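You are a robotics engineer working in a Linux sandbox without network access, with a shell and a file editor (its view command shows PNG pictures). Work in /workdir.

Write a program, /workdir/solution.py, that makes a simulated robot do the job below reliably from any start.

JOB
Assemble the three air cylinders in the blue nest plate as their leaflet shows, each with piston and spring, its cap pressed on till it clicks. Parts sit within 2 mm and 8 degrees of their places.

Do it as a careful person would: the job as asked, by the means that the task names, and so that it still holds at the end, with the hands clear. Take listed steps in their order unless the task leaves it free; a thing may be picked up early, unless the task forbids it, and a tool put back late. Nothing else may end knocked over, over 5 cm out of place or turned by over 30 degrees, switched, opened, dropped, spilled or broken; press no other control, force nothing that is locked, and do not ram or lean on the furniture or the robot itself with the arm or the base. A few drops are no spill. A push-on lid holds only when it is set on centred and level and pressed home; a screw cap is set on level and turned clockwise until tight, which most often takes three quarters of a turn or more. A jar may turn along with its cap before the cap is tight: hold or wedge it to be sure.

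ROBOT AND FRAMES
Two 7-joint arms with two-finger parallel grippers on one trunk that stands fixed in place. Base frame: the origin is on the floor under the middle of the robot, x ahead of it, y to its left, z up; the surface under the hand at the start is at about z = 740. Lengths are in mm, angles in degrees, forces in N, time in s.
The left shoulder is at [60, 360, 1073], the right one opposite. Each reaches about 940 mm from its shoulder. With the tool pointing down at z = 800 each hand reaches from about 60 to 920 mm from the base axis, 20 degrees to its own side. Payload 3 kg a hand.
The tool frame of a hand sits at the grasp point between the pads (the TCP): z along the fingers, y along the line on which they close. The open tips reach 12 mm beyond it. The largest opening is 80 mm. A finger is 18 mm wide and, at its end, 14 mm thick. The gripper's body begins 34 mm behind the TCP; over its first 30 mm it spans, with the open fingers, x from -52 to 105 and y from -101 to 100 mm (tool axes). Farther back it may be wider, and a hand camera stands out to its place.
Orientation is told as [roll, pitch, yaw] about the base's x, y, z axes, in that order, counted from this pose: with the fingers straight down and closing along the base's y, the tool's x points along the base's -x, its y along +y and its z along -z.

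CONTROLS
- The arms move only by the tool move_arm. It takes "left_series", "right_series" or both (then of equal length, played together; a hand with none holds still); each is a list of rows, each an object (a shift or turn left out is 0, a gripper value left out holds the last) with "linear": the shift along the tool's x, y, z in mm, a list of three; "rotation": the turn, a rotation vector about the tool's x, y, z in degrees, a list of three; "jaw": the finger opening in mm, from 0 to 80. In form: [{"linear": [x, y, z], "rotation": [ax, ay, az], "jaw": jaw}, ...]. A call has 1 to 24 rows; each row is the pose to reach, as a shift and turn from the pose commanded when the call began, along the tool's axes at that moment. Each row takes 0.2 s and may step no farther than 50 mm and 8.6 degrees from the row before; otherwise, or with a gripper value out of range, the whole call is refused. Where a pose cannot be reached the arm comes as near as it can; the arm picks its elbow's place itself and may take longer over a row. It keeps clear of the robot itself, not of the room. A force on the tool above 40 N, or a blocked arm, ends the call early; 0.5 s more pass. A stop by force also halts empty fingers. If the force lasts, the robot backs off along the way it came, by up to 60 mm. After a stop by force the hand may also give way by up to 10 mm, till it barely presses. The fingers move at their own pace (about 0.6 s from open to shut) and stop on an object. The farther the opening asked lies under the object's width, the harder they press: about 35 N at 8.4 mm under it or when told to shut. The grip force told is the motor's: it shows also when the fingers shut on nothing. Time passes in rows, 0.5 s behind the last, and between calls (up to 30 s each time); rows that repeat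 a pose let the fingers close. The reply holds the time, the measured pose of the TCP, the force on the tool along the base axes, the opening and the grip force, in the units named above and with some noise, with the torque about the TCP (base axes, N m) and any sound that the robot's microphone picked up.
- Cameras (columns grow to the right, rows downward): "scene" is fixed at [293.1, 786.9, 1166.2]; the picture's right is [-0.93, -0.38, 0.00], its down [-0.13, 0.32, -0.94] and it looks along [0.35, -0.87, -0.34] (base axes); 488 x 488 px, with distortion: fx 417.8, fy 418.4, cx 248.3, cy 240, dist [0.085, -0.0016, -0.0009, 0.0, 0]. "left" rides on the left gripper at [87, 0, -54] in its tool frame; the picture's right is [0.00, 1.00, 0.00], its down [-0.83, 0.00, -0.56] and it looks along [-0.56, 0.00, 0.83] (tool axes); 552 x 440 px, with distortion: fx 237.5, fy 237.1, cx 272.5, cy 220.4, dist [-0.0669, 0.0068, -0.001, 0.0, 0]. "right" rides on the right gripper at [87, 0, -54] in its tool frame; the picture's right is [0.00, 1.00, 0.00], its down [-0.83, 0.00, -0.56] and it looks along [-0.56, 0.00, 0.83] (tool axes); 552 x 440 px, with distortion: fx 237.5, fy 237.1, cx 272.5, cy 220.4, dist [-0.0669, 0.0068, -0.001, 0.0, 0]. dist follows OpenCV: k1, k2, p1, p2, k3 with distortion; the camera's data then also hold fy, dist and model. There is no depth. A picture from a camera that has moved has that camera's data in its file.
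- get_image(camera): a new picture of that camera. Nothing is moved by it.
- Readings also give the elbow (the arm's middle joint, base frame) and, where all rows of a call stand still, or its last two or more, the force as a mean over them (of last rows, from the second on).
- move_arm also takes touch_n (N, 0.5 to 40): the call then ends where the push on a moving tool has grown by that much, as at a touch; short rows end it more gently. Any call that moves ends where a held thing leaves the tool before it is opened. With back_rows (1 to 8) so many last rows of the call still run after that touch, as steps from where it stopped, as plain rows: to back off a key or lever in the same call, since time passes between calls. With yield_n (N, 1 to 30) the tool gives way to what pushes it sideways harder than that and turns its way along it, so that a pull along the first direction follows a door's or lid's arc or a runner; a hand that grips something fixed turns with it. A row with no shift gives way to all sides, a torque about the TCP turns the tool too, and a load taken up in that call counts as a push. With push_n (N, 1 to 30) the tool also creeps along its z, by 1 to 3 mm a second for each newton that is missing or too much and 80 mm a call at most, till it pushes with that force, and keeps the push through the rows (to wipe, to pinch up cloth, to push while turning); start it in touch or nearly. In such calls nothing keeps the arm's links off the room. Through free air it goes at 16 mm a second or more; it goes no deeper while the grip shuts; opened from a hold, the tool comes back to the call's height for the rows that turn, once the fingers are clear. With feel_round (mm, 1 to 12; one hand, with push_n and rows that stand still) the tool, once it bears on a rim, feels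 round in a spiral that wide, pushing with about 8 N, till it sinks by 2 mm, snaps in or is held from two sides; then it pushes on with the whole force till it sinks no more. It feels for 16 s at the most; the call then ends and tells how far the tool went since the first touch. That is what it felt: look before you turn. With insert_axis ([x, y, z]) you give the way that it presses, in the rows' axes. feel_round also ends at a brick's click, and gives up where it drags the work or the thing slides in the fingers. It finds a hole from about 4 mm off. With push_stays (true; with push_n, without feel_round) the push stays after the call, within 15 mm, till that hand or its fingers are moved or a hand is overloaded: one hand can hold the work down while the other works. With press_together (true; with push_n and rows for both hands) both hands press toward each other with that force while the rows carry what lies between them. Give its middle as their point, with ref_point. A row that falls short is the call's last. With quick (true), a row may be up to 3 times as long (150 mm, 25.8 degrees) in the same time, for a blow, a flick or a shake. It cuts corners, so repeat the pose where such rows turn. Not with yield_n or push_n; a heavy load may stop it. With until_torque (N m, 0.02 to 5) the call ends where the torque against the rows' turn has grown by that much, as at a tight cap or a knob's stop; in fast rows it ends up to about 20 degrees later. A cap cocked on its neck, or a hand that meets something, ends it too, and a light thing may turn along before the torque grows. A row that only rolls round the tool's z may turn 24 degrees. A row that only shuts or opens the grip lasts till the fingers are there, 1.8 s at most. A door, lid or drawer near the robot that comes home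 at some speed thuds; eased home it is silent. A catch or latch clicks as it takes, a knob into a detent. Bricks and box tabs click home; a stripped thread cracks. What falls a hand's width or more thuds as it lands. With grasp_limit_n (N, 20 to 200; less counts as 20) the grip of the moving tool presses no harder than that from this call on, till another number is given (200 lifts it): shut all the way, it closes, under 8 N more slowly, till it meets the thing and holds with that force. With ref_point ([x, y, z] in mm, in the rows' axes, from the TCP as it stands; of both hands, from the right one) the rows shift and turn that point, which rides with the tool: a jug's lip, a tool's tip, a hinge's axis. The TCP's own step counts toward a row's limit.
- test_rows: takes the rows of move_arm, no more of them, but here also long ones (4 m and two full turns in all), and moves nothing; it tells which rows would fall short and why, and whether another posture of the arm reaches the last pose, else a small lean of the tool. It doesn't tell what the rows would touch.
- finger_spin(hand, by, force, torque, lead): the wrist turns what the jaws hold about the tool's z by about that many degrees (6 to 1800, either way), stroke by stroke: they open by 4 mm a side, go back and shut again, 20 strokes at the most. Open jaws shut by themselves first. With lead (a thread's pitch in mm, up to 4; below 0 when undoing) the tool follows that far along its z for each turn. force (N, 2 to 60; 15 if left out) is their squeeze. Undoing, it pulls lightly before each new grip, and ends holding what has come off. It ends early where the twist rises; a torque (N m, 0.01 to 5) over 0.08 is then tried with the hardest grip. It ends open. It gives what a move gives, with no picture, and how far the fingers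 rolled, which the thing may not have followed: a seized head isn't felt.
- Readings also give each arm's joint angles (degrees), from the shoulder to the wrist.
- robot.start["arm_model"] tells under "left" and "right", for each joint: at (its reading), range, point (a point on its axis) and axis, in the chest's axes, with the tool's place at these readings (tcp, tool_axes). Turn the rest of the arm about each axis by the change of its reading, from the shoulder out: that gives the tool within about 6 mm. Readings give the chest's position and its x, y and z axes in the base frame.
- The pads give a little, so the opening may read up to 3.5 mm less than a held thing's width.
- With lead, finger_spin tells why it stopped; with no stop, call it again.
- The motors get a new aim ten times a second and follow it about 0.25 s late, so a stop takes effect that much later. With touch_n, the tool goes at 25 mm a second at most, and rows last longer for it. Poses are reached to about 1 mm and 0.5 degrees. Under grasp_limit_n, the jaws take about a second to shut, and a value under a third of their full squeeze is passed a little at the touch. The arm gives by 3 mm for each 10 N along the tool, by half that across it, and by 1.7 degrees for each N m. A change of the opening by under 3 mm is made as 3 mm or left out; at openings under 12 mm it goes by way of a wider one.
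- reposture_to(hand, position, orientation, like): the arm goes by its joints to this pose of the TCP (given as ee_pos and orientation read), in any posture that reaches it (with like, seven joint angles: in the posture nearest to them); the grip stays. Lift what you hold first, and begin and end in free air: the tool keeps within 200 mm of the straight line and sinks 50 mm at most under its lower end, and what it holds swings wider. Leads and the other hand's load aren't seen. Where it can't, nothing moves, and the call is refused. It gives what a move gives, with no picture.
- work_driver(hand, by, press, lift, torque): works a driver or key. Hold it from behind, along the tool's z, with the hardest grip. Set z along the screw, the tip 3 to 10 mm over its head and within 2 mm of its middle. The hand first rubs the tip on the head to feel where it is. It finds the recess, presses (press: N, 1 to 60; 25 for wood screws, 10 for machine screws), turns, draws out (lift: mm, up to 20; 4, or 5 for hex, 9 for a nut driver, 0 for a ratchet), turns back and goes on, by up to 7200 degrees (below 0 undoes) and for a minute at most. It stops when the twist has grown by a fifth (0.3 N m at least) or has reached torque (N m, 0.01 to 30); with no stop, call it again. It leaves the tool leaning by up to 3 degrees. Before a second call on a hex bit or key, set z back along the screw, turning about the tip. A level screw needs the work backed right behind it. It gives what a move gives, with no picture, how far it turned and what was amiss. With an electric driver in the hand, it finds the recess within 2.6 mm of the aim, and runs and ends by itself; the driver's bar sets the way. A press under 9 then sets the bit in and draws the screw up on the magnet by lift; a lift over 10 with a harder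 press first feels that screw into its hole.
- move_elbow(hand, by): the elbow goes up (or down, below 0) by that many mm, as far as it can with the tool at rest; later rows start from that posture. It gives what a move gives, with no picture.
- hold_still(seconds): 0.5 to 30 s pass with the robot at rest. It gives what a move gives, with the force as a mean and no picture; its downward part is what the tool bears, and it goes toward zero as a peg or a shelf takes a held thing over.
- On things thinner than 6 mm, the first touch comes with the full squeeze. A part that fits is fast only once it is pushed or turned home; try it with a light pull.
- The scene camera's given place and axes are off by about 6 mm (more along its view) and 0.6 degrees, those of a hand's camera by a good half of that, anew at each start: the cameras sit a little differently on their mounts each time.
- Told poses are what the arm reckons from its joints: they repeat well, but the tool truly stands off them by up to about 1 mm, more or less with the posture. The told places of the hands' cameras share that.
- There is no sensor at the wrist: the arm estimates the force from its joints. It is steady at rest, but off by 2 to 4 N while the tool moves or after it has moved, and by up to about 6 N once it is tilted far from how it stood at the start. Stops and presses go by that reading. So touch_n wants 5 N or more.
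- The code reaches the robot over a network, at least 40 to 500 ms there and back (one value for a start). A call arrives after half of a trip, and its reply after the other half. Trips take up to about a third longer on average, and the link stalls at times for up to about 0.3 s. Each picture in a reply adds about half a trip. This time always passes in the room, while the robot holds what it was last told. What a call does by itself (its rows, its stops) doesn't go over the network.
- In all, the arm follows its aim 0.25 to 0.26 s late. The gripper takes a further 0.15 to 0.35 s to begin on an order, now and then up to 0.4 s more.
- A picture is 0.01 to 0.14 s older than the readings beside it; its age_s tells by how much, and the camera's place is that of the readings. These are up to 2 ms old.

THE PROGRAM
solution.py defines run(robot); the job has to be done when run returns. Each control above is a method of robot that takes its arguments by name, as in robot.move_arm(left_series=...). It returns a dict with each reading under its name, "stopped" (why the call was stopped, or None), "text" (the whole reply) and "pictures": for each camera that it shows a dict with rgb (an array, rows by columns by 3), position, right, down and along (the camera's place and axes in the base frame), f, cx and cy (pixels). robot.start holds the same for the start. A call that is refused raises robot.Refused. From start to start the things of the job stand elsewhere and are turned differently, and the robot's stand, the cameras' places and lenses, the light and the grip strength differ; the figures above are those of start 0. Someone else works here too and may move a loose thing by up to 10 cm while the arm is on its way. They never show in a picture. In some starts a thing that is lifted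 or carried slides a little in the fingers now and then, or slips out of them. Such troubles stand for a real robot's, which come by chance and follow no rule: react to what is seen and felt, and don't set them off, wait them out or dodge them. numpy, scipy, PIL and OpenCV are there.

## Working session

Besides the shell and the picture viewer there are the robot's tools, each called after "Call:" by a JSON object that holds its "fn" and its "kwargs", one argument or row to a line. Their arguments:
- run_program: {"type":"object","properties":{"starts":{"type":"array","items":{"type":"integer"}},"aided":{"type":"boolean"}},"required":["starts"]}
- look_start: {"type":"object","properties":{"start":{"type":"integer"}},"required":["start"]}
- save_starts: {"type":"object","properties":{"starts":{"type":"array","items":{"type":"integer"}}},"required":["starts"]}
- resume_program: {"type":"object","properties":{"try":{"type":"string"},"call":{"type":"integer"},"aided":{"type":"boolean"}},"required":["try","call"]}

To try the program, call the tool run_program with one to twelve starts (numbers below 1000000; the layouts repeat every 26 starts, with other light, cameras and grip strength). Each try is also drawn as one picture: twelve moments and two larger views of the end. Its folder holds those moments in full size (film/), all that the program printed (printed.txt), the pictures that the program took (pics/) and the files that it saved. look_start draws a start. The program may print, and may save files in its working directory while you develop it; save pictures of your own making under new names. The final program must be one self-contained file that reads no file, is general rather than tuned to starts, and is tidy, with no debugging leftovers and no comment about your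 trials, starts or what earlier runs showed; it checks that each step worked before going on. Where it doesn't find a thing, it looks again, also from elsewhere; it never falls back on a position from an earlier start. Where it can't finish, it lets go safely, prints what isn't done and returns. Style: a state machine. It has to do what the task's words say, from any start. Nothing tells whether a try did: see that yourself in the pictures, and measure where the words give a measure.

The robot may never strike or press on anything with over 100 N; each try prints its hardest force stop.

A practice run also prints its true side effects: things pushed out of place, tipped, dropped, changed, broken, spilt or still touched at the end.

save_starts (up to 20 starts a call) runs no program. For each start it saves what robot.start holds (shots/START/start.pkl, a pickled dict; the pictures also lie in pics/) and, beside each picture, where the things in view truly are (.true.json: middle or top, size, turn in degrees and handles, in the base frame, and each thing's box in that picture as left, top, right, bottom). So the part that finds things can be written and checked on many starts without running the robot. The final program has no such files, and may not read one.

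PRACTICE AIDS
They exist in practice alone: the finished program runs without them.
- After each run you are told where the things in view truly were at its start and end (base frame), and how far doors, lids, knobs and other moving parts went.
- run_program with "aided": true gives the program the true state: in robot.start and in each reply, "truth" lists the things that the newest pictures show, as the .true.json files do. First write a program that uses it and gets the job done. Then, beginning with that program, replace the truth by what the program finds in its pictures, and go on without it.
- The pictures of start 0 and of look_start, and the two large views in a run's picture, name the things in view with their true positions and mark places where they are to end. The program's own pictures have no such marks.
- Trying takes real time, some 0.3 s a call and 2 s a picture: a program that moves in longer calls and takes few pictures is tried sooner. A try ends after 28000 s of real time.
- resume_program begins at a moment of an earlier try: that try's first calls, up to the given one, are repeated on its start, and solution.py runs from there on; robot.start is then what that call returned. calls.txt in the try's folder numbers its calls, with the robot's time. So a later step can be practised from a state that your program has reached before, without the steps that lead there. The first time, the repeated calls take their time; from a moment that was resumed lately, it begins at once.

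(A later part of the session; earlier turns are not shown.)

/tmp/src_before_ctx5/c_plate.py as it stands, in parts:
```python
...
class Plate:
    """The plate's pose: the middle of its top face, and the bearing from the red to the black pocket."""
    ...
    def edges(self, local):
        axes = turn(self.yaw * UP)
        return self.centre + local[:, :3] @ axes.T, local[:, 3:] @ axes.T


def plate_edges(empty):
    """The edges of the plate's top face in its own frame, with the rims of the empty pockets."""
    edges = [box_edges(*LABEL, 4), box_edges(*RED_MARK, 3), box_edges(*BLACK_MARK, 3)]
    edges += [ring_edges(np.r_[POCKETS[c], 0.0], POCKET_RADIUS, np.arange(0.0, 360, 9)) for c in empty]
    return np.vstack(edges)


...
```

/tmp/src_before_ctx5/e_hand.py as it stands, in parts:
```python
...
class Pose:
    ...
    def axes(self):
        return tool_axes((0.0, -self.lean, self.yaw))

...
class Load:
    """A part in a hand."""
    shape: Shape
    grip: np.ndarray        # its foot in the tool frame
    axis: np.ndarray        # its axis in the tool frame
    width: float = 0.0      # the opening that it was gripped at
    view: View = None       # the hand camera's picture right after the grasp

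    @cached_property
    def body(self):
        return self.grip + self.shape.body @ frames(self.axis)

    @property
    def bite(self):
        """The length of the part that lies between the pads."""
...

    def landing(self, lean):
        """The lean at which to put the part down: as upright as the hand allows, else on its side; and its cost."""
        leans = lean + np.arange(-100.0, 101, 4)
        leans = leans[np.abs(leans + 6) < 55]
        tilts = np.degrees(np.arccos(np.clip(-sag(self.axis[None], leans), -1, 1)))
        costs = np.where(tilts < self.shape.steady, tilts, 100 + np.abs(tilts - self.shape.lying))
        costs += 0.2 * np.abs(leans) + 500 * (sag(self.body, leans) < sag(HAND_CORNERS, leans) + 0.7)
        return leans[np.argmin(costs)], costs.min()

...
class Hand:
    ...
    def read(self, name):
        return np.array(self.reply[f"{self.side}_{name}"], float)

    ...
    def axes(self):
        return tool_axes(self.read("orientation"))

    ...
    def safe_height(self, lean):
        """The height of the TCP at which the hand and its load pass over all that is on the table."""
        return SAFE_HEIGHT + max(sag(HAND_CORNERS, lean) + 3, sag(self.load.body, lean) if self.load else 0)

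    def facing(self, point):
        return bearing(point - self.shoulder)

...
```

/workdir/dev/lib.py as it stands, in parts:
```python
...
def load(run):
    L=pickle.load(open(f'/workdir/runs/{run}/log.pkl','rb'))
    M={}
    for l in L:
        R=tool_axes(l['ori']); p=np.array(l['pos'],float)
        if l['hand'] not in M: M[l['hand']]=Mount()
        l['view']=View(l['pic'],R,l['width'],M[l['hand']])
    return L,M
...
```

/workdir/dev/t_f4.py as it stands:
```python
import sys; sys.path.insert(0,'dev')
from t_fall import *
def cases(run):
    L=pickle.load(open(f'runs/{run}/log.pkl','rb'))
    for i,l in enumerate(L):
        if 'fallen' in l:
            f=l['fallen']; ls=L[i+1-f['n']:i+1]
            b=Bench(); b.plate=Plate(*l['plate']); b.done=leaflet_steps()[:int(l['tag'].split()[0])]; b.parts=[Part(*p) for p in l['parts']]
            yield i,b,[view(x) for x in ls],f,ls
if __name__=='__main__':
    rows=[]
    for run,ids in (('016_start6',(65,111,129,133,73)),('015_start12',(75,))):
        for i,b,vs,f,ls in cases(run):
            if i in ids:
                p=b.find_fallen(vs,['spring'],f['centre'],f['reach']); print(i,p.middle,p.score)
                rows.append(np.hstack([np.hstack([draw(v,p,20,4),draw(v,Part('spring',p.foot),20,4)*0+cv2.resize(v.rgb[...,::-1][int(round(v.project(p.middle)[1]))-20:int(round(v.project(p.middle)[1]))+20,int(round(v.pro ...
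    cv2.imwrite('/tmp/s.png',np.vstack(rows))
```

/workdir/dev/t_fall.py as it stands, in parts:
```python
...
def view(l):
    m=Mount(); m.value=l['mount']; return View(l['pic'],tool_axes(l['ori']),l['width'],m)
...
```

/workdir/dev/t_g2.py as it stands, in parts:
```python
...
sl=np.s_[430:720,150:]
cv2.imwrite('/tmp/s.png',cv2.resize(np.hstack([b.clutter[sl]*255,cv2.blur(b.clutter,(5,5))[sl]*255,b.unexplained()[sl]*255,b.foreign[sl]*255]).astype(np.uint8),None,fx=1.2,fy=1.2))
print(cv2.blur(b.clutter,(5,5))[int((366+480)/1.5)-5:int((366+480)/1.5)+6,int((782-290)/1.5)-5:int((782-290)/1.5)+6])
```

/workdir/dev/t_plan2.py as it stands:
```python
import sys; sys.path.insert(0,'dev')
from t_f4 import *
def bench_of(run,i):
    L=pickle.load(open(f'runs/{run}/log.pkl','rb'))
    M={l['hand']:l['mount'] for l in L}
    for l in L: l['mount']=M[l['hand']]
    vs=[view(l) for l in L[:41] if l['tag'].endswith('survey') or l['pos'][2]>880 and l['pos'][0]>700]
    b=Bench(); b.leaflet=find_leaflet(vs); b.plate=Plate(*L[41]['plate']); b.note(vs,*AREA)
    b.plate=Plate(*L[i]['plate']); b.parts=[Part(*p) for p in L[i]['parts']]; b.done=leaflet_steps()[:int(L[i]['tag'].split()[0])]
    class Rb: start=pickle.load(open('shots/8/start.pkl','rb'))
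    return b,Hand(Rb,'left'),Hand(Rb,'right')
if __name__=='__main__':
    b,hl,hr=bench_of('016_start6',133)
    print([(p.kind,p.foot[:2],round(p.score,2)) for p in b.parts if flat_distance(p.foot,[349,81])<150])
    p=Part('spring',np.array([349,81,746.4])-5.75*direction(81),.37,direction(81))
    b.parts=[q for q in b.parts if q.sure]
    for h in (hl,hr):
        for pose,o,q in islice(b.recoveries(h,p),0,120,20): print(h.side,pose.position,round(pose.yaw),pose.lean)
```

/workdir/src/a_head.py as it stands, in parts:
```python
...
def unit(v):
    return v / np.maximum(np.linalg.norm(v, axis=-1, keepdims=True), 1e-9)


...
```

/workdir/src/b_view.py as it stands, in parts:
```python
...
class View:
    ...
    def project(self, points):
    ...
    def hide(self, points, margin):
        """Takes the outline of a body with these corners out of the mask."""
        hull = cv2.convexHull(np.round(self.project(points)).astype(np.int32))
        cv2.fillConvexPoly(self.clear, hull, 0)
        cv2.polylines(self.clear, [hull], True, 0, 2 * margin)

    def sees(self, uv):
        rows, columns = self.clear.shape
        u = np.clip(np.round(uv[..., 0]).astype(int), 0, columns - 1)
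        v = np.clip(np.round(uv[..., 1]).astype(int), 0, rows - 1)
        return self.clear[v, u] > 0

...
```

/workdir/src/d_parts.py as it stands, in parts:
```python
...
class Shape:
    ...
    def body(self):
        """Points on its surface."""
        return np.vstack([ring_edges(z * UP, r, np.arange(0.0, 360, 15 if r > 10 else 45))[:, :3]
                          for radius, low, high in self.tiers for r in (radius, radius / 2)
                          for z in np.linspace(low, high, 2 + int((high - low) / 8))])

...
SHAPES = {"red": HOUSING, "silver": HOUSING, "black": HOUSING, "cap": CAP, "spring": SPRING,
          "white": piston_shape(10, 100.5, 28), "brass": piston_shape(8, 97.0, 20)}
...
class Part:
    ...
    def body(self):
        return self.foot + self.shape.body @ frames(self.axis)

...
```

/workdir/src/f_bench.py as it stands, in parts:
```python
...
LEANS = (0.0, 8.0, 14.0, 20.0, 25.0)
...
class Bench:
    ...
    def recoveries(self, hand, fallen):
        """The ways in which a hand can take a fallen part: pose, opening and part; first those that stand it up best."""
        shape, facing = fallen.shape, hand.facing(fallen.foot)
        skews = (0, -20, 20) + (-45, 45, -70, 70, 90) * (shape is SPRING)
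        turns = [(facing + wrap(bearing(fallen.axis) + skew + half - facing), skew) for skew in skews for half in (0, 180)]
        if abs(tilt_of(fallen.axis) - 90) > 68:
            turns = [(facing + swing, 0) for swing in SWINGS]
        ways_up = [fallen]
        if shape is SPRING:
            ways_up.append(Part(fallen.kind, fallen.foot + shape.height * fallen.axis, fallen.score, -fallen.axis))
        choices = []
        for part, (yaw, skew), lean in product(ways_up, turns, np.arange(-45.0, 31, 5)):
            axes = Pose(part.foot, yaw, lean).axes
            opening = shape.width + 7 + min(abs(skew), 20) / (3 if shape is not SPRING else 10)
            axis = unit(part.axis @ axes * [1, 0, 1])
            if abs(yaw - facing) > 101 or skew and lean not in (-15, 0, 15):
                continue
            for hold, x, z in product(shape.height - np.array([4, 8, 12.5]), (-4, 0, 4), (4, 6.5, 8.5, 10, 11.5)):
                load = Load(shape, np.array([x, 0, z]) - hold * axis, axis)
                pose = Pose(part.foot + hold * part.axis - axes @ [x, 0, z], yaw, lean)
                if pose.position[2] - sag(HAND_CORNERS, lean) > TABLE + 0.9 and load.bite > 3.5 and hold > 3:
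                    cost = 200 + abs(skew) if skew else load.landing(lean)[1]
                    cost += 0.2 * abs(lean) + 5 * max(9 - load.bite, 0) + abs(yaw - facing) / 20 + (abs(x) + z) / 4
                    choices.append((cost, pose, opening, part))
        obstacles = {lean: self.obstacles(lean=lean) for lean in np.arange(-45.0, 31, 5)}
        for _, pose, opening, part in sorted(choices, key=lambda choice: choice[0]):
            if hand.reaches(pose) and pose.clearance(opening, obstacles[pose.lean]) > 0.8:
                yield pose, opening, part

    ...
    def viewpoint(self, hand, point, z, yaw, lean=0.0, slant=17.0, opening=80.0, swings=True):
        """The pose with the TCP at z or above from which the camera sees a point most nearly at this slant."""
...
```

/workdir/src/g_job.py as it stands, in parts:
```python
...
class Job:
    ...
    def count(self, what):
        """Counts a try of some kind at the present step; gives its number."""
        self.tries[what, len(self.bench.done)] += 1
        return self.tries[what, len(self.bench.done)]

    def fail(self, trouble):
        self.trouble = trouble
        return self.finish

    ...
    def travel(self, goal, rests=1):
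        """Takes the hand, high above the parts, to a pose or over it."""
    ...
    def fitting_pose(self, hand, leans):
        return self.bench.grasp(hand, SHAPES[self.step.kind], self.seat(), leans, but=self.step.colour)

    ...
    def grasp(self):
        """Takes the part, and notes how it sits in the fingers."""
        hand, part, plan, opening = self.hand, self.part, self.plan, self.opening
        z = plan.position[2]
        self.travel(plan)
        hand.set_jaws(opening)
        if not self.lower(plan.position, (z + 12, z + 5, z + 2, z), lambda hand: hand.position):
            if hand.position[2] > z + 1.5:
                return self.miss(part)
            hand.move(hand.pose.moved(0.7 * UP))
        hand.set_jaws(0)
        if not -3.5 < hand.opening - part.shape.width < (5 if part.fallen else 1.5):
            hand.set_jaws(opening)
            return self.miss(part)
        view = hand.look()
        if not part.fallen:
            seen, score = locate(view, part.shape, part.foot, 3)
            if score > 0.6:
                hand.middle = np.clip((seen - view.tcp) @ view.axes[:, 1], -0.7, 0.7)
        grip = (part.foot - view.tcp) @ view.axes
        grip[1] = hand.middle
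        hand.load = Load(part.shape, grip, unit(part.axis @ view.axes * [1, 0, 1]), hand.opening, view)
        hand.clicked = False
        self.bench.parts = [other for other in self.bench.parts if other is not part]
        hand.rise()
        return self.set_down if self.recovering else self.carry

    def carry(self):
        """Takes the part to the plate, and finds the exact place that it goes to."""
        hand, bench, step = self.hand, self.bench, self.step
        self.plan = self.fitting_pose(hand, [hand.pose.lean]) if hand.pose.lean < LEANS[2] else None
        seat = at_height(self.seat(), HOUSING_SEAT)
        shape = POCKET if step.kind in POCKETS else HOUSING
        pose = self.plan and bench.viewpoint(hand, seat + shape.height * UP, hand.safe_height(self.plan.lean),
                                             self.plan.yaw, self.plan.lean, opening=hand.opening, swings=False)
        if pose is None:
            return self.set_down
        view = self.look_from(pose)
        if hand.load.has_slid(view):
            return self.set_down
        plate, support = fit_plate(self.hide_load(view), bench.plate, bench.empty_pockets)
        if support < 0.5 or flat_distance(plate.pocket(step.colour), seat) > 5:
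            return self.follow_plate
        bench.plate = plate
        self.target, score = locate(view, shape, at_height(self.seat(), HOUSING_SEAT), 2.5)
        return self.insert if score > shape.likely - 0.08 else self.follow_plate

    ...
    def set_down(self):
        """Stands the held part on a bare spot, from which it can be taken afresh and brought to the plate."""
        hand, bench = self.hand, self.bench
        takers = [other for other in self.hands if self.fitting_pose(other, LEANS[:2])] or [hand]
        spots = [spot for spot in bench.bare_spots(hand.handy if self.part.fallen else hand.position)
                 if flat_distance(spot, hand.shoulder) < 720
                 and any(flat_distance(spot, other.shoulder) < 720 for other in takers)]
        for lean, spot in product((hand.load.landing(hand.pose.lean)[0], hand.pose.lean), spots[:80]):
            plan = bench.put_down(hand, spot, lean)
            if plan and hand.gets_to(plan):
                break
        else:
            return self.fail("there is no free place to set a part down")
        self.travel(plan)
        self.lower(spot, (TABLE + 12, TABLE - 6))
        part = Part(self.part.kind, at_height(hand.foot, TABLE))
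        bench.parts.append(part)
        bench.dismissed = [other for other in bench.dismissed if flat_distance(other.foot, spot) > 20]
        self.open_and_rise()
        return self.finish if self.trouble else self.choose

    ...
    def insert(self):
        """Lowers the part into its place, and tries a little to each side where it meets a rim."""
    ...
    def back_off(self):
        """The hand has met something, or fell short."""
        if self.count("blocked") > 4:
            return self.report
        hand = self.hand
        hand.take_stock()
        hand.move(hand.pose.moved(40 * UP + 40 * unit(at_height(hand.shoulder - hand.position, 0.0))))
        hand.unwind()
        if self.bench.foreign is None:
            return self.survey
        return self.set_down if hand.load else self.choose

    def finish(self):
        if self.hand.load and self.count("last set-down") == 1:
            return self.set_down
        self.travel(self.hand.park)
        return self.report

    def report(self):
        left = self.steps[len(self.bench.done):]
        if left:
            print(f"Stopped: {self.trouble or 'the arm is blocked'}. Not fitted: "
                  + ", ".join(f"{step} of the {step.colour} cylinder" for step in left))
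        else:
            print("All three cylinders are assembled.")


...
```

View /workdir/runs/019_start7/film.png

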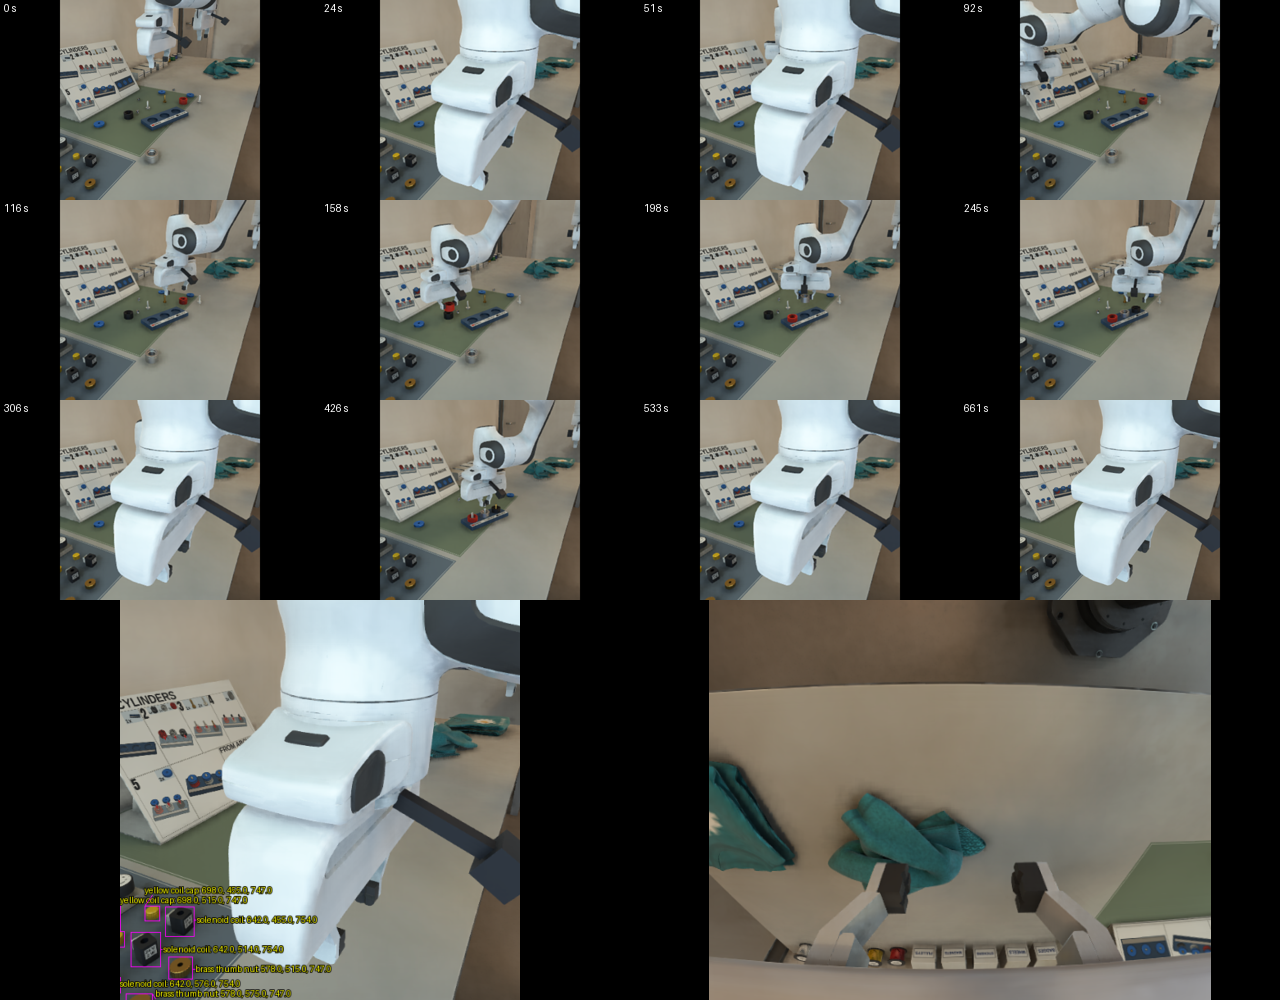

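```bash
cd /workdir; grep -B8 -A22 "follow_plate" runs/019_start7/printed.txt | cut -c1-170; grep -h "plate#" runs/019_*/printed.txt | awk '{print $NF}' | sort -n | head -12 | tr '\n' ' '; echo; grep -h "coil " runs/019_*/printed.txt | tr -d '\n'; echo; for k in "housing" "pocket" "cap" "spring" "white" "brass"; do echo -n "$k: "; grep -h "locate#.*'$k'" runs/019_*/printed.txt | sed 's/.*score //; s/ slant /@/' | sort -n | head -8 | tr '\n' ' '; echo; done
```

```text
    coil 0.90
[8] choose left t=439  
[8] inspect_part left t=439  spring [776.    7.5]
    locate#73 ['spring'] [775.9   8.4 740. ] d [-0.1  0.9] score 0.87 slant 14
[8] grasp left t=444 yaw -26 lean 8 
    locate#74 ['spring'] [772.9   5.3 740. ] d [-3.  -3.1] score 0.29 slant 56
[8] carry left t=459  
    plate#75 [ 0.1  0.3 -0. ] -0.10 support 0.30
[8] follow_plate left t=462  
    plate#80 [ 0.4  0.1 -0.2] 0.61 support 0.98
    plate#80 [-0.   0.1  0.1] 0.56 support 0.99
    plate#80 [0.5 0.  0. ] 0.58 support 0.96
[8] carry left t=475  
    plate#81 [-0.1  0.1 -0.3] 0.04 support 0.99
    locate#81 ['housing'] [547.1  62.6 750. ] d [-0.4 -0.6] score 0.79 slant 12
[8] insert left t=479 yaw -31 lean 0 
      call [ -0.    0.2 798.6] F [-0.9, -1.3, 0.6] w 11.1 6  
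      call [  0.1   0.1 796.5] F [-1.4, -1.3, 1.0] w 11.1 6  
      call [  0.1   0.3 794.3] F [-1.2, -1.0, 1.0] w 11.1 6  
      call [  0.1   0.1 792.8] F [-1.3, -0.7, 0.8] w 11.1 6  
      call [  0.2   0.2 773.3] F [-1.9, -0.1, 1.0] w 11.1 6  
[8] check left t=493  
    plate#82 [ 0.5 -0.1  0.2] -0.01 support 0.99
    locate#82 ['housing'] [547.6  62.7 750. ] d [-0.3 -0.4] score 0.79 slant 13
    coil 0.90
[9] choose left t=494  
[9] inspect_part right t=405  cap [ 566. -161.]
    locate#83 ['cap'] [ 565.8 -161.3  740. ] d [-0.2 -0.3] score 0.96 slant 16
[9] grasp right t=502 yaw 21 lean 0 
    locate#84 ['cap'] [ 566.1 -161.8  740. ] d [ 0.3 -0.4] score 0.91 slant 50
[9] carry right t=517  
0.30 0.76 0.77 0.77 0.80 0.80 0.81 0.82 0.86 0.87 0.87 0.87 
    coil 0.90    coil 0.82    coil 0.86    coil 1.06    coil 0.89    coil 0.97    coil 0.88    coil 0.90    coil 0.90    coil 0.95    coil 0.84    coil 0.93
housing: 0.79@12 0.79@13 0.80@14 0.81@14 0.81@14 0.81@15 0.81@15 0.81@15 
pocket: 0.98@14 0.98@14 0.98@15 0.98@15 0.98@15 0.98@16 0.99@14 0.99@15 
cap: 0.85@71 0.87@15 0.87@17 0.88@15 0.88@15 0.89@15 0.89@16 0.90@15 
spring: 0.17@52 0.23@63 0.24@49 0.24@52 0.25@51 0.27@53 0.28@54 0.29@51 
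white: 0.87@43 0.88@45 0.89@17 0.89@42 0.90@16 0.90@44 0.91@44 0.92@14 
brass: 0.82@17 0.82@33 0.84@16 0.84@17 0.84@43 0.85@17 0.86@52 0.87@43 
```

```bash
cd /workdir; cat > /tmp/a.py <<'E'
import sys; sys.path.insert(0,'dev')
from t_plan2 import *
L=pickle.load(open('runs/019_start7/log.pkl','rb'))
ims=[]
for k in (75,81):
    l=L[k]; v=view(l); ld=Load(SHAPES[l['load']['kind']],l['load']['grip'],l['load']['axis']); v.hide(v.tcp+ld.body@v.axes.T,6)
    p=Plate(*l['plate']); im=v.rgb[...,::-1].copy(); im[v.clear==0]//=2
    pts=p.edges(plate_edges([]))[0]
    for q in v.project(pts): cv2.circle(im,tuple(q.round().astype(int)),1,(255,0,255),-1)
    print(l['pos'],l['ori'],v.sees(v.project(pts)).mean()); ims.append(im)
cv2.imwrite('/tmp/s.png',np.hstack(ims))
E
python3 /tmp/a.py | cut -c1-220
```

```text
[605.7  27.5 817.9] [  0.   -7.8 -31.3] 0.09848484848484848
[596.   33.1 818.7] [  0.   -0.2 -31.3] 0.5833333333333334
```

View /tmp/s.png

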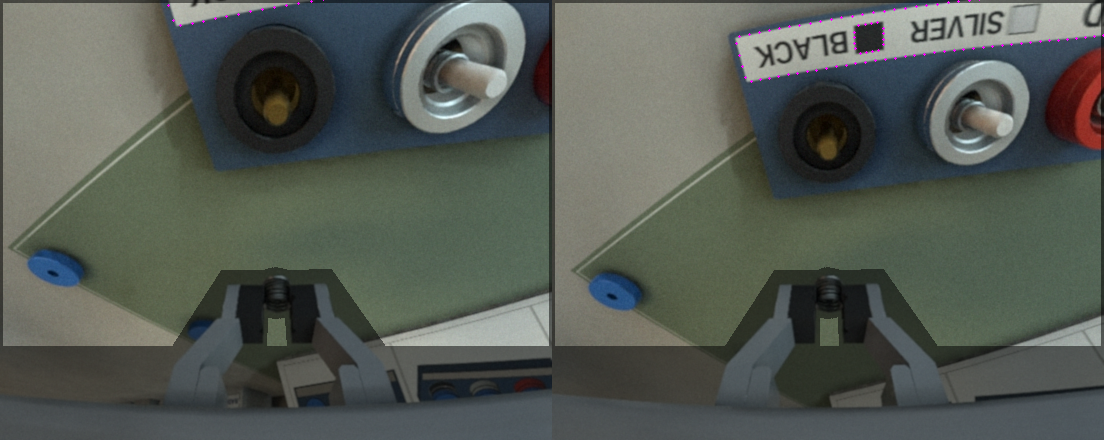

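```bash
cd /workdir; python3 - <<'E'
def sub(f,a,b,n=1):
    s=open(f).read(); assert s.count(a)>=1,(f,a); assert n==0 or s.count(a)==n,(f,a,s.count(a)); open(f,'w').write(s.replace(a,b))
g='src/g_job.py'; f='src/f_bench.py'; e='src/e_hand.py'
sub(e,'''    width: float = 0.0      # the opening that it was gripped at
''','''    lean: float             # the lean of the tool at the grasp
    width: float = 0.0      # the opening that it was gripped at
''')
sub(e,'''    def landing(self, lean):''','''    def landing(self):''')
sub(e,'leans = lean + np.arange(-100.0, 101, 4)','leans = self.lean + np.arange(-100.0, 101, 4)')
sub(f,'- hold * axis, axis)','- hold * axis, axis, lean)')
sub(f,'load.landing(lean)[1]','load.landing()[1]')
sub(g,'unit(part.axis @ view.axes * [1, 0, 1]), hand.opening, view)','unit(part.axis @ view.axes * [1, 0, 1]), plan.lean, hand.opening, view)')
sub(g,'(hand.load.landing(hand.pose.lean)[0], hand.pose.lean)','(hand.load.landing()[0], hand.load.lean)')
sub(g,'''        hand, bench, step = self.hand, self.bench, self.step
        self.plan = self.fitting_pose(hand, [hand.pose.lean]) if hand.pose.lean < LEANS[2] else None
''','''        hand, bench, step, lean = self.hand, self.bench, self.step, self.hand.load.lean
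        self.plan = self.fitting_pose(hand, [lean]) if lean < LEANS[2] else None
''')
sub(g,'''hand.safe_height(self.plan.lean),
                                             self.plan.yaw, self.plan.lean, opening=hand.opening, swings=False)''','''hand.safe_height(lean),
                                             self.plan.yaw, lean, 17.0 + lean, hand.opening, swings=False)''')
sub(g,'''        if self.count("blocked") > 4:
            return self.report
        hand = self.hand
''','''        hand, times = self.hand, self.count("blocked")
        if times > 4:
            return self.report if times > 6 else self.fail("the arm is blocked")
''')
sub(g,'''    def finish(self):
        if self.hand.load and self.count("last set-down") == 1:
            return self.set_down
        self.travel(self.hand.park)
        return self.report
''','''    def finish(self):
        """Ends with the hand empty and high above the table."""
        hand, plate = self.hand, self.bench.plate
        if hand.load and self.count("last set-down") == 1:
            return self.set_down
        pose = plate and self.bench.viewpoint(hand, plate.centre, 940.0, hand.facing(plate.centre), slant=30.0)
        self.travel(pose or hand.park)
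        return self.report
''')
sub(g,'''{self.trouble or 'the arm is blocked'}''','''{self.trouble}''')
E
sed -i "s/l\['load'\]\['axis'\])/l['load']['axis'],0)/" dev/*.py; dev/build.sh; python3 - <<'E'
import json,glob,numpy as np
P={}
for f in glob.glob('/workdir/shots/*/pics/*.true.json'):
    for t in json.load(open(f))['things']:
        P.setdefault(t['name'],[]).append(t['centre']+[t['yaw'],t['foot_top_z'][1]])
for k,v in P.items():
    v=np.array(v); print('%-28s'%k,len(v),v.min(0),v.max(0))
E
```

```text
1927 solution.py
blue nest plate              75 [ 415. -231.  749. -139.  758.] [692. 377. 749. 176. 758.]
red cylinder housing         75 [ 441.  -65.  752. -163.  765.] [806. 474. 752. 179. 765.]
white piston                 150 [ 380. -318.  759. -163.  778.] [839. 249. 759. 163. 778.]
return spring                225 [ 374. -379.  746. -179.  751.] [846. 349. 746. 178. 751.]
silver cylinder housing      75 [ 362.   19.  752. -156.  765.] [823. 423. 752. 176. 765.]
black cylinder housing       75 [ 383.  -40.  752. -122.  765.] [837. 491. 752. 179. 765.]
small brass piston           75 [ 451. -236.  759. -110.  778.] [856. 287. 759. 174. 778.]
blue end cap                 225 [ 380. -271.  746. -179.  752.] [848. 480. 746. 180. 752.]
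solenoid coil                87 [ 592.  355.  754. -102.  768.] [692. 614. 754. -85. 768.]
yellow coil cap              51 [648. 355. 747.  90. 753.] [748. 555. 747.  90. 753.]
brass thumb nut              27 [528. 465. 747.  90. 755.] [628. 615. 747.  90. 755.]
pressure gauge               33 [713. 355. 764. -90. 783.] [763. 555. 764. -90. 783.]
air cylinder leaflet         6 [ 895.   -8.  873.  -88. 1005.] [ 953.   70.  873.  -87. 1005.]
```

Call:
{"fn": "run_program", "kwargs": {
  "starts": [1,10,11,17,18,19,22,24,25,29],
  "aided": true
}}

```text
start 1: the program ran to its end; ended at 655 s after 401 calls; force stops 0; side effects: none; picture: runs/020_start1/film.png
truly, at the start (base frame, mm): blue nest plate middle [427.0, -93.0, 749.0], turned -88.0 degrees; red cylinder housing middle [619.0, -46.0, 752.0], turned -104.0 degrees; white piston middle [695.0, -318.0, 759.0], turned 163.0 degrees; return spring middle [584.0, -291.0, 746.0], turned 27.0 degrees; silver cylinder housing middle [667.0, 245.0, 752.0], turned -111.0 degrees; white piston middle [663.0, 9.0, 759.0], turned -132.0 degrees; return spring middle [605.0, -209.0, 746.0], turned -28.0 degrees; black cylinder housing middle [519.0, 138.0, 752.0], turned -3.0 degrees; small brass piston middle [703.0, -228.0, 759.0], turned 138.0 degrees; return spring middle [400.0, -274.0, 746.0], turned -118.0 degrees; blue end cap middle [596.0, 51.0, 746.0], turned -39.0 degrees; blue end cap middle [736.0, -79.0, 746.0], turned -84.0 degrees; blue end cap middle [631.0, -127.0, 746.0], turned 62.0 degrees; solenoid coil middle [592.0, 356.0, 754.0], turned -85.0 degrees; yellow coil cap middle [648.0, 355.0, 747.0], turned 90.0 degrees; air cylinder leaflet middle [895.0, -8.0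, 873.0], turned -87.0 degrees
truly, at the end (base frame, mm): blue nest plate middle [427.0, -93.0, 749.0], turned -88.0 degrees; red cylinder housing middle [429.0, -31.0, 762.0], turned -113.0 degrees; white piston middle [431.0, -93.0, 772.0], turned -164.0 degrees; return spring middle [434.0, -154.0, 765.0], turned 49.0 degrees; silver cylinder housing middle [431.0, -93.0, 762.0], turned -120.0 degrees; white piston middle [429.0, -31.0, 772.0], turned -147.0 degrees; return spring middle [431.0, -93.0, 765.0], turned -7.0 degrees; black cylinder housing middle [434.0, -154.0, 762.0], turned -30.0 degrees; small brass piston middle [434.0, -154.0, 772.0], turned 160.0 degrees; return spring middle [429.0, -30.0, 765.0], turned -89.0 degrees; blue end cap middle [431.0, -93.0, 777.0], turned -31.0 degrees; blue end cap middle [434.0, -154.0, 777.0], turned -58.0 degrees; blue end cap middle [429.0, -31.0, 777.0], turned 84.0 degrees; brass thumb nut middle [528.0, 475.0, 747.0], turned 90.0 degrees; brass thumb nut middle [528.0, 415.0, 747.0], turned 90.0 degrees; solenoid coil middle [592.0, 476.0, 754.0], turned -82.0 degrees
                                                      
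                                                                                                                                                                                                                                                                                                                                                                                                                
                                                                                                                                                                                                                                                                                                                                                                                                                
                                                                                                                                                                                                                                                                                                                                                                                                                
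                                                                                                                                                                                                                                                                                                                                                                                                                
                                                                                                                                                                                                                                                                                                                                                                                                                
                                                                                                                                                                                                                                                                                                                                                                                                                
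[12] report right t=654   done 12 None

start 10: the program ran to its end; ended at 641 s after 399 calls; force stops 0; side effects: none; picture: runs/020_start10/film.png
truly, at the start (base frame, mm): blue nest plate middle [564.0, 110.0, 749.0], turned -79.0 degrees; red cylinder housing middle [690.0, 34.0, 752.0], turned 24.0 degrees; white piston middle [469.0, 83.0, 759.0], turned 43.0 degrees; return spring middle [631.0, 276.0, 746.0], turned 4.0 degrees; silver cylinder housing middle [598.0, 396.0, 752.0], turned -143.0 degrees; white piston middle [711.0, -76.0, 759.0], turned -28.0 degrees; return spring middle [441.0, -145.0, 746.0], turned -156.0 degrees; black cylinder housing middle [750.0, 153.0, 752.0], turned 23.0 degrees; small brass piston middle [612.0, -100.0, 759.0], turned 104.0 degrees; return spring middle [638.0, -13.0, 746.0], turned 89.0 degrees; blue end cap middle [413.0, 168.0, 746.0], turned -113.0 degrees; blue end cap middle [529.0, 271.0, 746.0], turned -46.0 degrees; blue end cap middle [401.0, -38.0, 746.0], turned 74.0 degrees; solenoid coil middle [592.0, 456.0, 754.0], turned -85.0 degrees; pressure gauge middle [713.0, 455.0, 764.0], turned -90.0 degrees; yellow coil cap middle [648.0, 455.0, 747.0], turned 90.0 degrees
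truly, at the end (base frame, mm): blue nest plate middle [564.0, 110.0, 749.0], turned -79.0 degrees; red cylinder housing middle [556.0, 172.0, 762.0], turned 29.0 degrees; silver cylinder housing middle [569.0, 111.0, 762.0], turned 177.0 degrees; white piston middle [569.0, 111.0, 772.0], turned -15.0 degrees; black cylinder housing middle [580.0, 50.0, 762.0], turned 9.0 degrees; small brass piston middle [581.0, 50.0, 772.0], turned 109.0 degrees; blue end cap middle [556.0, 172.0, 777.0], turned -116.0 degrees; blue end cap middle [569.0, 111.0, 777.0], turned -61.0 degrees; blue end cap middle [580.0, 50.0, 777.0], turned 93.0 degrees; solenoid coil middle [592.0, 456.0, 754.0], turned -85.0 degrees; yellow coil cap middle [648.0, 455.0, 747.0], turned 90.0 degrees; air cylinder leaflet middle [904.0, 49.0, 873.0], turned -88.0 degrees; pressure gauge middle [713.0, 455.0, 764.0], turned -90.0 degrees; brass thumb nut middle [528.0, 515.0, 747.0], turned 90.0 degrees; solenoid coil middle [592.0, 514.0, 754.0], turned -102.0 degrees; yellow coil cap middle [648.0, 515.0, 747.0], turned 90.0 degrees
                                                       
                                                                                                                                                                                                                                                                                                                                                                                                                
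                                                                                                                                                                                                                                                                                                                                                                                                                
                                                                                                                                                                                                                                                                                                                                                                                                                
                                                                                                                                                                                                                                                                                                                                                                                                                
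                                                                                                                                                                                                                                                                                                                                                                                                                
                                                                                                                                                                                                                                                                                                                                                                                                                
[12] report left t=641   done 12 None

start 11: the program ran to its end; ended at 632 s after 405 calls; force stops 0; side effects: none; picture: runs/020_start11/film.png
truly, at the start (base frame, mm): blue nest plate middle [579.0, 98.0, 749.0], turned 96.0 degrees; red cylinder housing middle [654.0, 363.0, 752.0], turned -104.0 degrees; white piston middle [441.0, 82.0, 759.0], turned 138.0 degrees; return spring middle [695.0, -134.0, 746.0], turned -76.0 degrees; silver cylinder housing middle [467.0, 201.0, 752.0], turned -148.0 degrees; white piston middle [772.0, -151.0, 759.0], turned -54.0 degrees; return spring middle [675.0, -31.0, 746.0], turned 87.0 degrees; black cylinder housing middle [490.0, 365.0, 752.0], turned 55.0 degrees; small brass piston middle [484.0, 75.0, 759.0], turned -45.0 degrees; return spring middle [673.0, 65.0, 746.0], turned 129.0 degrees; blue end cap middle [714.0, 144.0, 746.0], turned -148.0 degrees; blue end cap middle [569.0,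 275.0, 746.0], turned -75.0 degrees; blue end cap middle [582.0, -134.0, 746.0], turned -115.0 degrees; solenoid coil middle [592.0, 456.0, 754.0], turned -85.0 degrees; yellow coil cap middle [648.0, 455.0, 747.0], turned 90.0 degrees; pressure gauge middle [713.0, 455.0, 764.0], turned -90.0 degrees
truly, at the end (base frame, mm): blue nest plate middle [579.0, 98.0, 749.0], turned 96.0 degrees; red cylinder housing middle [580.0, 35.0, 762.0], turned -135.0 degrees; white piston middle [580.0, 35.0, 772.0], turned 143.0 degrees; silver cylinder housing middle [574.0, 97.0, 762.0], turned -164.0 degrees; white piston middle [574.0, 97.0, 772.0], turned -29.0 degrees; black cylinder housing middle [566.0, 158.0, 762.0], turned 22.0 degrees; small brass piston middle [566.0, 158.0, 772.0], turned -65.0 degrees; blue end cap middle [566.0, 158.0, 777.0], turned -171.0 degrees; blue end cap middle [574.0, 97.0, 777.0], turned -112.0 degrees; blue end cap middle [580.0, 35.0, 777.0], turned -90.0 degrees; air cylinder leaflet middle [908.0, 106.0, 873.0], turned -90.0 degrees; solenoid coil middle [592.0, 456.0, 754.0], turned -85.0 degrees; yellow coil cap middle [648.0, 455.0, 747.0], turned 90.0 degrees; pressure gauge middle [713.0, 455.0, 764.0], turned -90.0 degrees; brass thumb nut middle [528.0, 515.0, 747.0], turned 90.0 degrees; solenoid coil middle [592.0, 514.0, 754.0], turned -102.0 degrees
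                                                       
                                                                                                                                                                                                                                                                                                                                                                                                                
                                                                                                                                                                                                                                                                                                                                                                                                                
                                                                                                                                                                                                                                                                                                                                                                                                                
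                                                                                                                                                                                                                                                                                                                                                                                                                
                                                                                                                                                                                                                                                                                                                                                                                                                
                                                                                                                                                                                                                                                                                                                                                                                                                
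[12] report left t=632   done 12 None

start 17: the program ran to its end; ended at 1121 s after 695 calls; force stops 0; side effects: none; picture: runs/020_start17/film.png
truly, at the start (base frame, mm): blue nest plate middle [422.0, 174.0, 749.0], turned -107.0 degrees; red cylinder housing middle [588.0, 255.0, 752.0], turned 70.0 degrees; white piston middle [622.0, -61.0, 759.0], turned -163.0 degrees; return spring middle [705.0, -18.0, 746.0], turned 20.0 degrees; silver cylinder housing middle [362.0, 324.0, 752.0], turned -156.0 degrees; white piston middle [664.0, 140.0, 759.0], turned -108.0 degrees; return spring middle [750.0, 47.0, 746.0], turned 124.0 degrees; black cylinder housing middle [650.0, 361.0, 752.0], turned -79.0 degrees; small brass piston middle [496.0, -29.0, 759.0], turned 160.0 degrees; return spring middle [625.0, -184.0, 746.0], turned -31.0 degrees; blue end cap middle [746.0, 400.0, 746.0], turned -37.0 degrees; blue end cap middle [549.0, 389.0, 746.0], turned 73.0 degrees; blue end cap middle [729.0, 125.0, 746.0], turned -116.0 degrees; solenoid coil middle [592.0, 506.0, 754.0], turned -85.0 degrees
truly, at the end (base frame, mm): blue nest plate middle [422.0, 174.0, 749.0], turned -107.0 degrees; red cylinder housing middle [444.0, 233.0, 762.0], turned 64.0 degrees; white piston middle [427.0, 173.0, 772.0], turned -157.0 degrees; silver cylinder housing middle [427.0, 172.0, 762.0], turned 154.0 degrees; white piston middle [444.0, 233.0, 772.0], turned 155.0 degrees; black cylinder housing middle [409.0, 114.0, 762.0], turned -144.0 degrees; small brass piston middle [408.0, 114.0, 772.0], turned 165.0 degrees; blue end cap middle [427.0, 172.0, 777.0], turned -98.0 degrees; blue end cap middle [444.0, 233.0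, 777.0], turned -70.0 degrees; blue end cap middle [409.0, 114.0, 777.0], turned -165.0 degrees; solenoid coil middle [592.0, 506.0, 754.0], turned -85.0 degrees; brass thumb nut middle [528.0, 565.0, 747.0], turned 90.0 degrees
                                                      
                                                                                                                                                                                                                                                                                                                                                                                                                
                                                                                                                                                                                                                                                                                                                                                                                                                
                                                                                                                                                                                                                                                                                                                                                                                                                
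                                                                                                                                                                                                                                                                                                                                                                                                                
                                                                                                                                                                                                                                                                                                                                                                                                                
                                                                                                                                                                                                                                                                                                                                                                                                                
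[12] report left t=1120   done 12 None

start 18: the program ran to its end; ended at 780 s after 453 calls; force stops 0; side effects: none; picture: runs/020_start18/film.png
truly, at the start (base frame, mm): blue nest plate middle [415.0, -31.0, 749.0], turned 28.0 degrees; red cylinder housing middle [684.0, -14.0, 752.0], turned -123.0 degrees; white piston middle [434.0, 105.0, 759.0], turned 148.0 degrees; return spring middle [698.0, -196.0, 746.0], turned 178.0 degrees; silver cylinder housing middle [601.0, 19.0, 752.0], turned -137.0 degrees; white piston middle [639.0, -216.0, 759.0], turned -44.0 degrees; return spring middle [588.0, 103.0, 746.0], turned -116.0 degrees; black cylinder housing middle [564.0, 270.0, 752.0], turned 162.0 degrees; small brass piston middle [582.0, -65.0, 759.0], turned -29.0 degrees; return spring middle [728.0, 42.0, 746.0], turned -59.0 degrees; blue end cap middle [549.0, 197.0, 746.0], turned 14.0 degrees; blue end cap middle [520.0, 99.0, 746.0], turned -134.0 degrees; blue end cap middle [522.0, -271.0, 746.0], turned 126.0 degrees; solenoid coil middle [592.0, 406.0, 754.0], turned -85.0 degrees; yellow coil cap middle [648.0, 405.0, 747.0], turned 90.0 degrees; pressure gauge middle [713.0, 405.0, 764.0], turned -90.0 degrees
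truly, at the end (base frame, mm): blue nest plate middle [415.0, -31.0, 749.0], turned 28.0 degrees; red cylinder housing middle [358.0, -56.0, 762.0], turned -146.0 degrees; silver cylinder housing middle [412.0, -27.0, 762.0], turned -124.0 degrees; white piston middle [412.0, -27.0, 772.0], turned -15.0 degrees; black cylinder housing middle [467.0, 3.0, 762.0], turned 153.0 degrees; small brass piston middle [467.0, 2.0, 772.0], turned -17.0 degrees; blue end cap middle [412.0, -27.0, 777.0], turned 16.0 degrees; blue end cap middle [467.0, 3.0, 777.0], turned -110.0 degrees
                                                       
                                                                                                                                                                                                                                                                                                                                                                                                                
                                                                                                                                                                                                                                                                                                                                                                                                                
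                                                                                                                                                                                                                                                                                                                                                                                                                
                                                                                                                                                                                                                                                                                                                                                                                                                
                                                                                                                                                                                                                                                                                                                                                                                                                
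                                                                                                                                                                                                                                                                                                                                                                                                                
[12] report left t=780   done 12 None

start 19: the program ran to its end; ended at 675 s after 395 calls; force stops 0; side effects: none; picture: runs/020_start19/film.png
truly, at the start (base frame, mm): blue nest plate middle [637.0, -48.0, 749.0], turned -118.0 degrees; red cylinder housing middle [482.0, 170.0, 752.0], turned 78.0 degrees; white piston middle [604.0, 103.0, 759.0], turned -156.0 degrees; return spring middle [782.0, -135.0, 746.0], turned -104.0 degrees; silver cylinder housing middle [470.0, 297.0, 752.0], turned -86.0 degrees; white piston middle [468.0, -212.0, 759.0], turned -134.0 degrees; return spring middle [374.0, -139.0, 746.0], turned 35.0 degrees; black cylinder housing middle [663.0, 115.0, 752.0], turned -40.0 degrees; small brass piston middle [753.0, -64.0, 759.0], turned 115.0 degrees; return spring middle [524.0, 8.0, 746.0], turned -143.0 degrees; blue end cap middle [552.0, 239.0, 746.0], turned -67.0 degrees; blue end cap middle [764.0, -7.0, 746.0], turned -74.0 degrees; blue end cap middle [618.0, 200.0, 746.0], turned 88.0 degrees; solenoid coil middle [592.0, 406.0, 754.0], turned -85.0 degrees; yellow coil cap middle [648.0, 405.0, 747.0], turned 90.0 degrees; pressure gauge middle [713.0, 405.0, 764.0], turned -90.0 degrees
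truly, at the end (base frame, mm): blue nest plate middle [637.0, -48.0, 749.0], turned -118.0 degrees; red cylinder housing middle [670.0, 4.0, 762.0], turned 71.0 degrees; white piston middle [641.0, -50.0, 772.0], turned -168.0 degrees; return spring middle [612.0, -106.0, 765.0], turned -87.0 degrees; silver cylinder housing middle [641.0, -51.0, 762.0], turned -152.0 degrees; white piston middle [670.0, 5.0, 772.0], turned -113.0 degrees; black cylinder housing middle [612.0, -105.0, 762.0], turned -88.0 degrees; small brass piston middle [612.0, -105.0, 772.0], turned 116.0 degrees; blue end cap middle [670.0, 4.0, 777.0], turned -123.0 degrees; blue end cap middle [612.0, -105.0, 777.0], turned -66.0 degrees; blue end cap middle [641.0, -51.0, 777.0], turned 30.0 degrees; brass thumb nut middle [528.0, 525.0, 747.0], turned 90.0 degrees; brass thumb nut middle [528.0, 465.0, 747.0], turned 90.0 degrees; solenoid coil middle [592.0, 526.0, 754.0], turned -82.0 degrees; air cylinder leaflet middle [908.0, 25.0, 873.0], turned -88.0 degrees; solenoid coil middle [592.0, 464.0, 754.0], turned -102.0 degrees
                                                      
                                                                                                                                                                                                                                                                                                                                                                                                                
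                                                                                                                                                                                                                                                                                                                                                                                                                
                                                                                                                                                                                                                                                                                                                                                                                                                
                                                                                                                                                                                                                                                                                                                                                                                                                
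                                                                                                                                                                                                                                                                                                                                                                                                                
                                                                                                                                                                                                                                                                                                                                                                                                                
[12] report right t=675   done 12 None

start 22: the program ran to its end; ended at 789 s after 406 calls; force stops 0; side effects: none; picture: runs/020_start22/film.png
truly, at the start (base frame, mm): blue nest plate middle [589.0, 26.0, 749.0], turned 88.0 degrees; red cylinder housing middle [696.0, 261.0, 752.0], turned 112.0 degrees; white piston middle [432.0, 4.0, 759.0], turned -42.0 degrees; return spring middle [626.0, -241.0, 746.0], turned 24.0 degrees; silver cylinder housing middle [680.0, 96.0, 752.0], turned -35.0 degrees; white piston middle [412.0, -272.0, 759.0], turned 32.0 degrees; return spring middle [515.0, -122.0, 746.0], turned 34.0 degrees; black cylinder housing middle [551.0, 174.0, 752.0], turned -12.0 degrees; small brass piston middle [479.0, 77.0, 759.0], turned 10.0 degrees; return spring middle [566.0, -175.0, 746.0], turned -145.0 degrees; blue end cap middle [490.0, -46.0, 746.0], turned 150.0 degrees; blue end cap middle [663.0, 185.0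, 746.0], turned 62.0 degrees; blue end cap middle [696.0, -153.0, 746.0], turned 101.0 degrees; pressure gauge middle [713.0, 355.0, 764.0], turned -90.0 degrees; yellow coil cap middle [648.0, 355.0, 747.0], turned 90.0 degrees; solenoid coil middle [592.0, 356.0, 754.0], turned -85.0 degrees
truly, at the end (base frame, mm): blue nest plate middle [589.0, 26.0, 749.0], turned 88.0 degrees; red cylinder housing middle [582.0, -35.0, 762.0], turned 83.0 degrees; white piston middle [584.0, 26.0, 772.0], turned -50.0 degrees; silver cylinder housing middle [584.0, 26.0, 762.0], turned -55.0 degrees; white piston middle [582.0, -35.0, 772.0], turned 51.0 degrees; black cylinder housing middle [587.0, 88.0, 762.0], turned -38.0 degrees; small brass piston middle [587.0, 88.0, 772.0], turned 0.0 degrees; blue end cap middle [582.0, -35.0, 777.0], turned 156.0 degrees; blue end cap middle [587.0, 88.0, 777.0], turned 30.0 degrees; blue end cap middle [584.0, 26.0, 777.0], turned 128.0 degrees; solenoid coil middle [592.0, 356.0, 754.0], turned -85.0 degrees; air cylinder leaflet middle [903.0, 21.0, 873.0], turned -87.0 degrees; yellow coil cap middle [648.0, 355.0, 747.0], turned 90.0 degrees; pressure gauge middle [713.0, 355.0, 764.0], turned -90.0 degrees; solenoid coil middle [592.0, 414.0, 754.0], turned -102.0 degrees; brass thumb nut middle [528.0, 415.0, 747.0], turned 90.0 degrees
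                                                       
                                                                                                                                                                                                                                                                                                                                                                                                                
                                                                                                                                                                                                                                                                                                                                                                                                                
                                                                                                                                                                                                                                                                                                                                                                                                                
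                                                                                                                                                                                                                                                                                                                                                                                                                
                                                                                                                                                                                                                                                                                                                                                                                                                
                                                                                                                                                                                                                                                                                                                                                                                                                
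[12] report left t=788   done 12 None

start 24: the program ran to its end; ended at 870 s after 470 calls; force stops 0; side effects: none; picture: runs/020_start24/film.png
truly, at the start (base frame, mm): blue nest plate middle [471.0, -88.0, 749.0], turned -100.0 degrees; red cylinder housing middle [644.0, 135.0, 752.0], turned 96.0 degrees; white piston middle [522.0, 154.0, 759.0], turned -113.0 degrees; return spring middle [701.0, 129.0, 746.0], turned 141.0 degrees; silver cylinder housing middle [576.0, 220.0, 752.0], turned 151.0 degrees; white piston middle [564.0, 5.0, 759.0], turned 132.0 degrees; return spring middle [705.0, -185.0, 746.0], turned 25.0 degrees; black cylinder housing middle [732.0, -40.0, 752.0], turned 176.0 degrees; small brass piston middle [528.0, -236.0, 759.0], turned 174.0 degrees; return spring middle [711.0, 267.0, 746.0], turned 95.0 degrees; blue end cap middle [801.0, -118.0, 746.0], turned -179.0 degrees; blue end cap middle [657.0, -32.0, 746.0], turned 39.0 degrees; blue end cap middle [748.0, 75.0, 746.0], turned 48.0 degrees; solenoid coil middle [642.0, 406.0, 754.0], turned -85.0 degrees; pressure gauge middle [763.0, 405.0, 764.0], turned -90.0 degrees; yellow coil cap middle [698.0, 405.0, 747.0], turned 90.0 degrees
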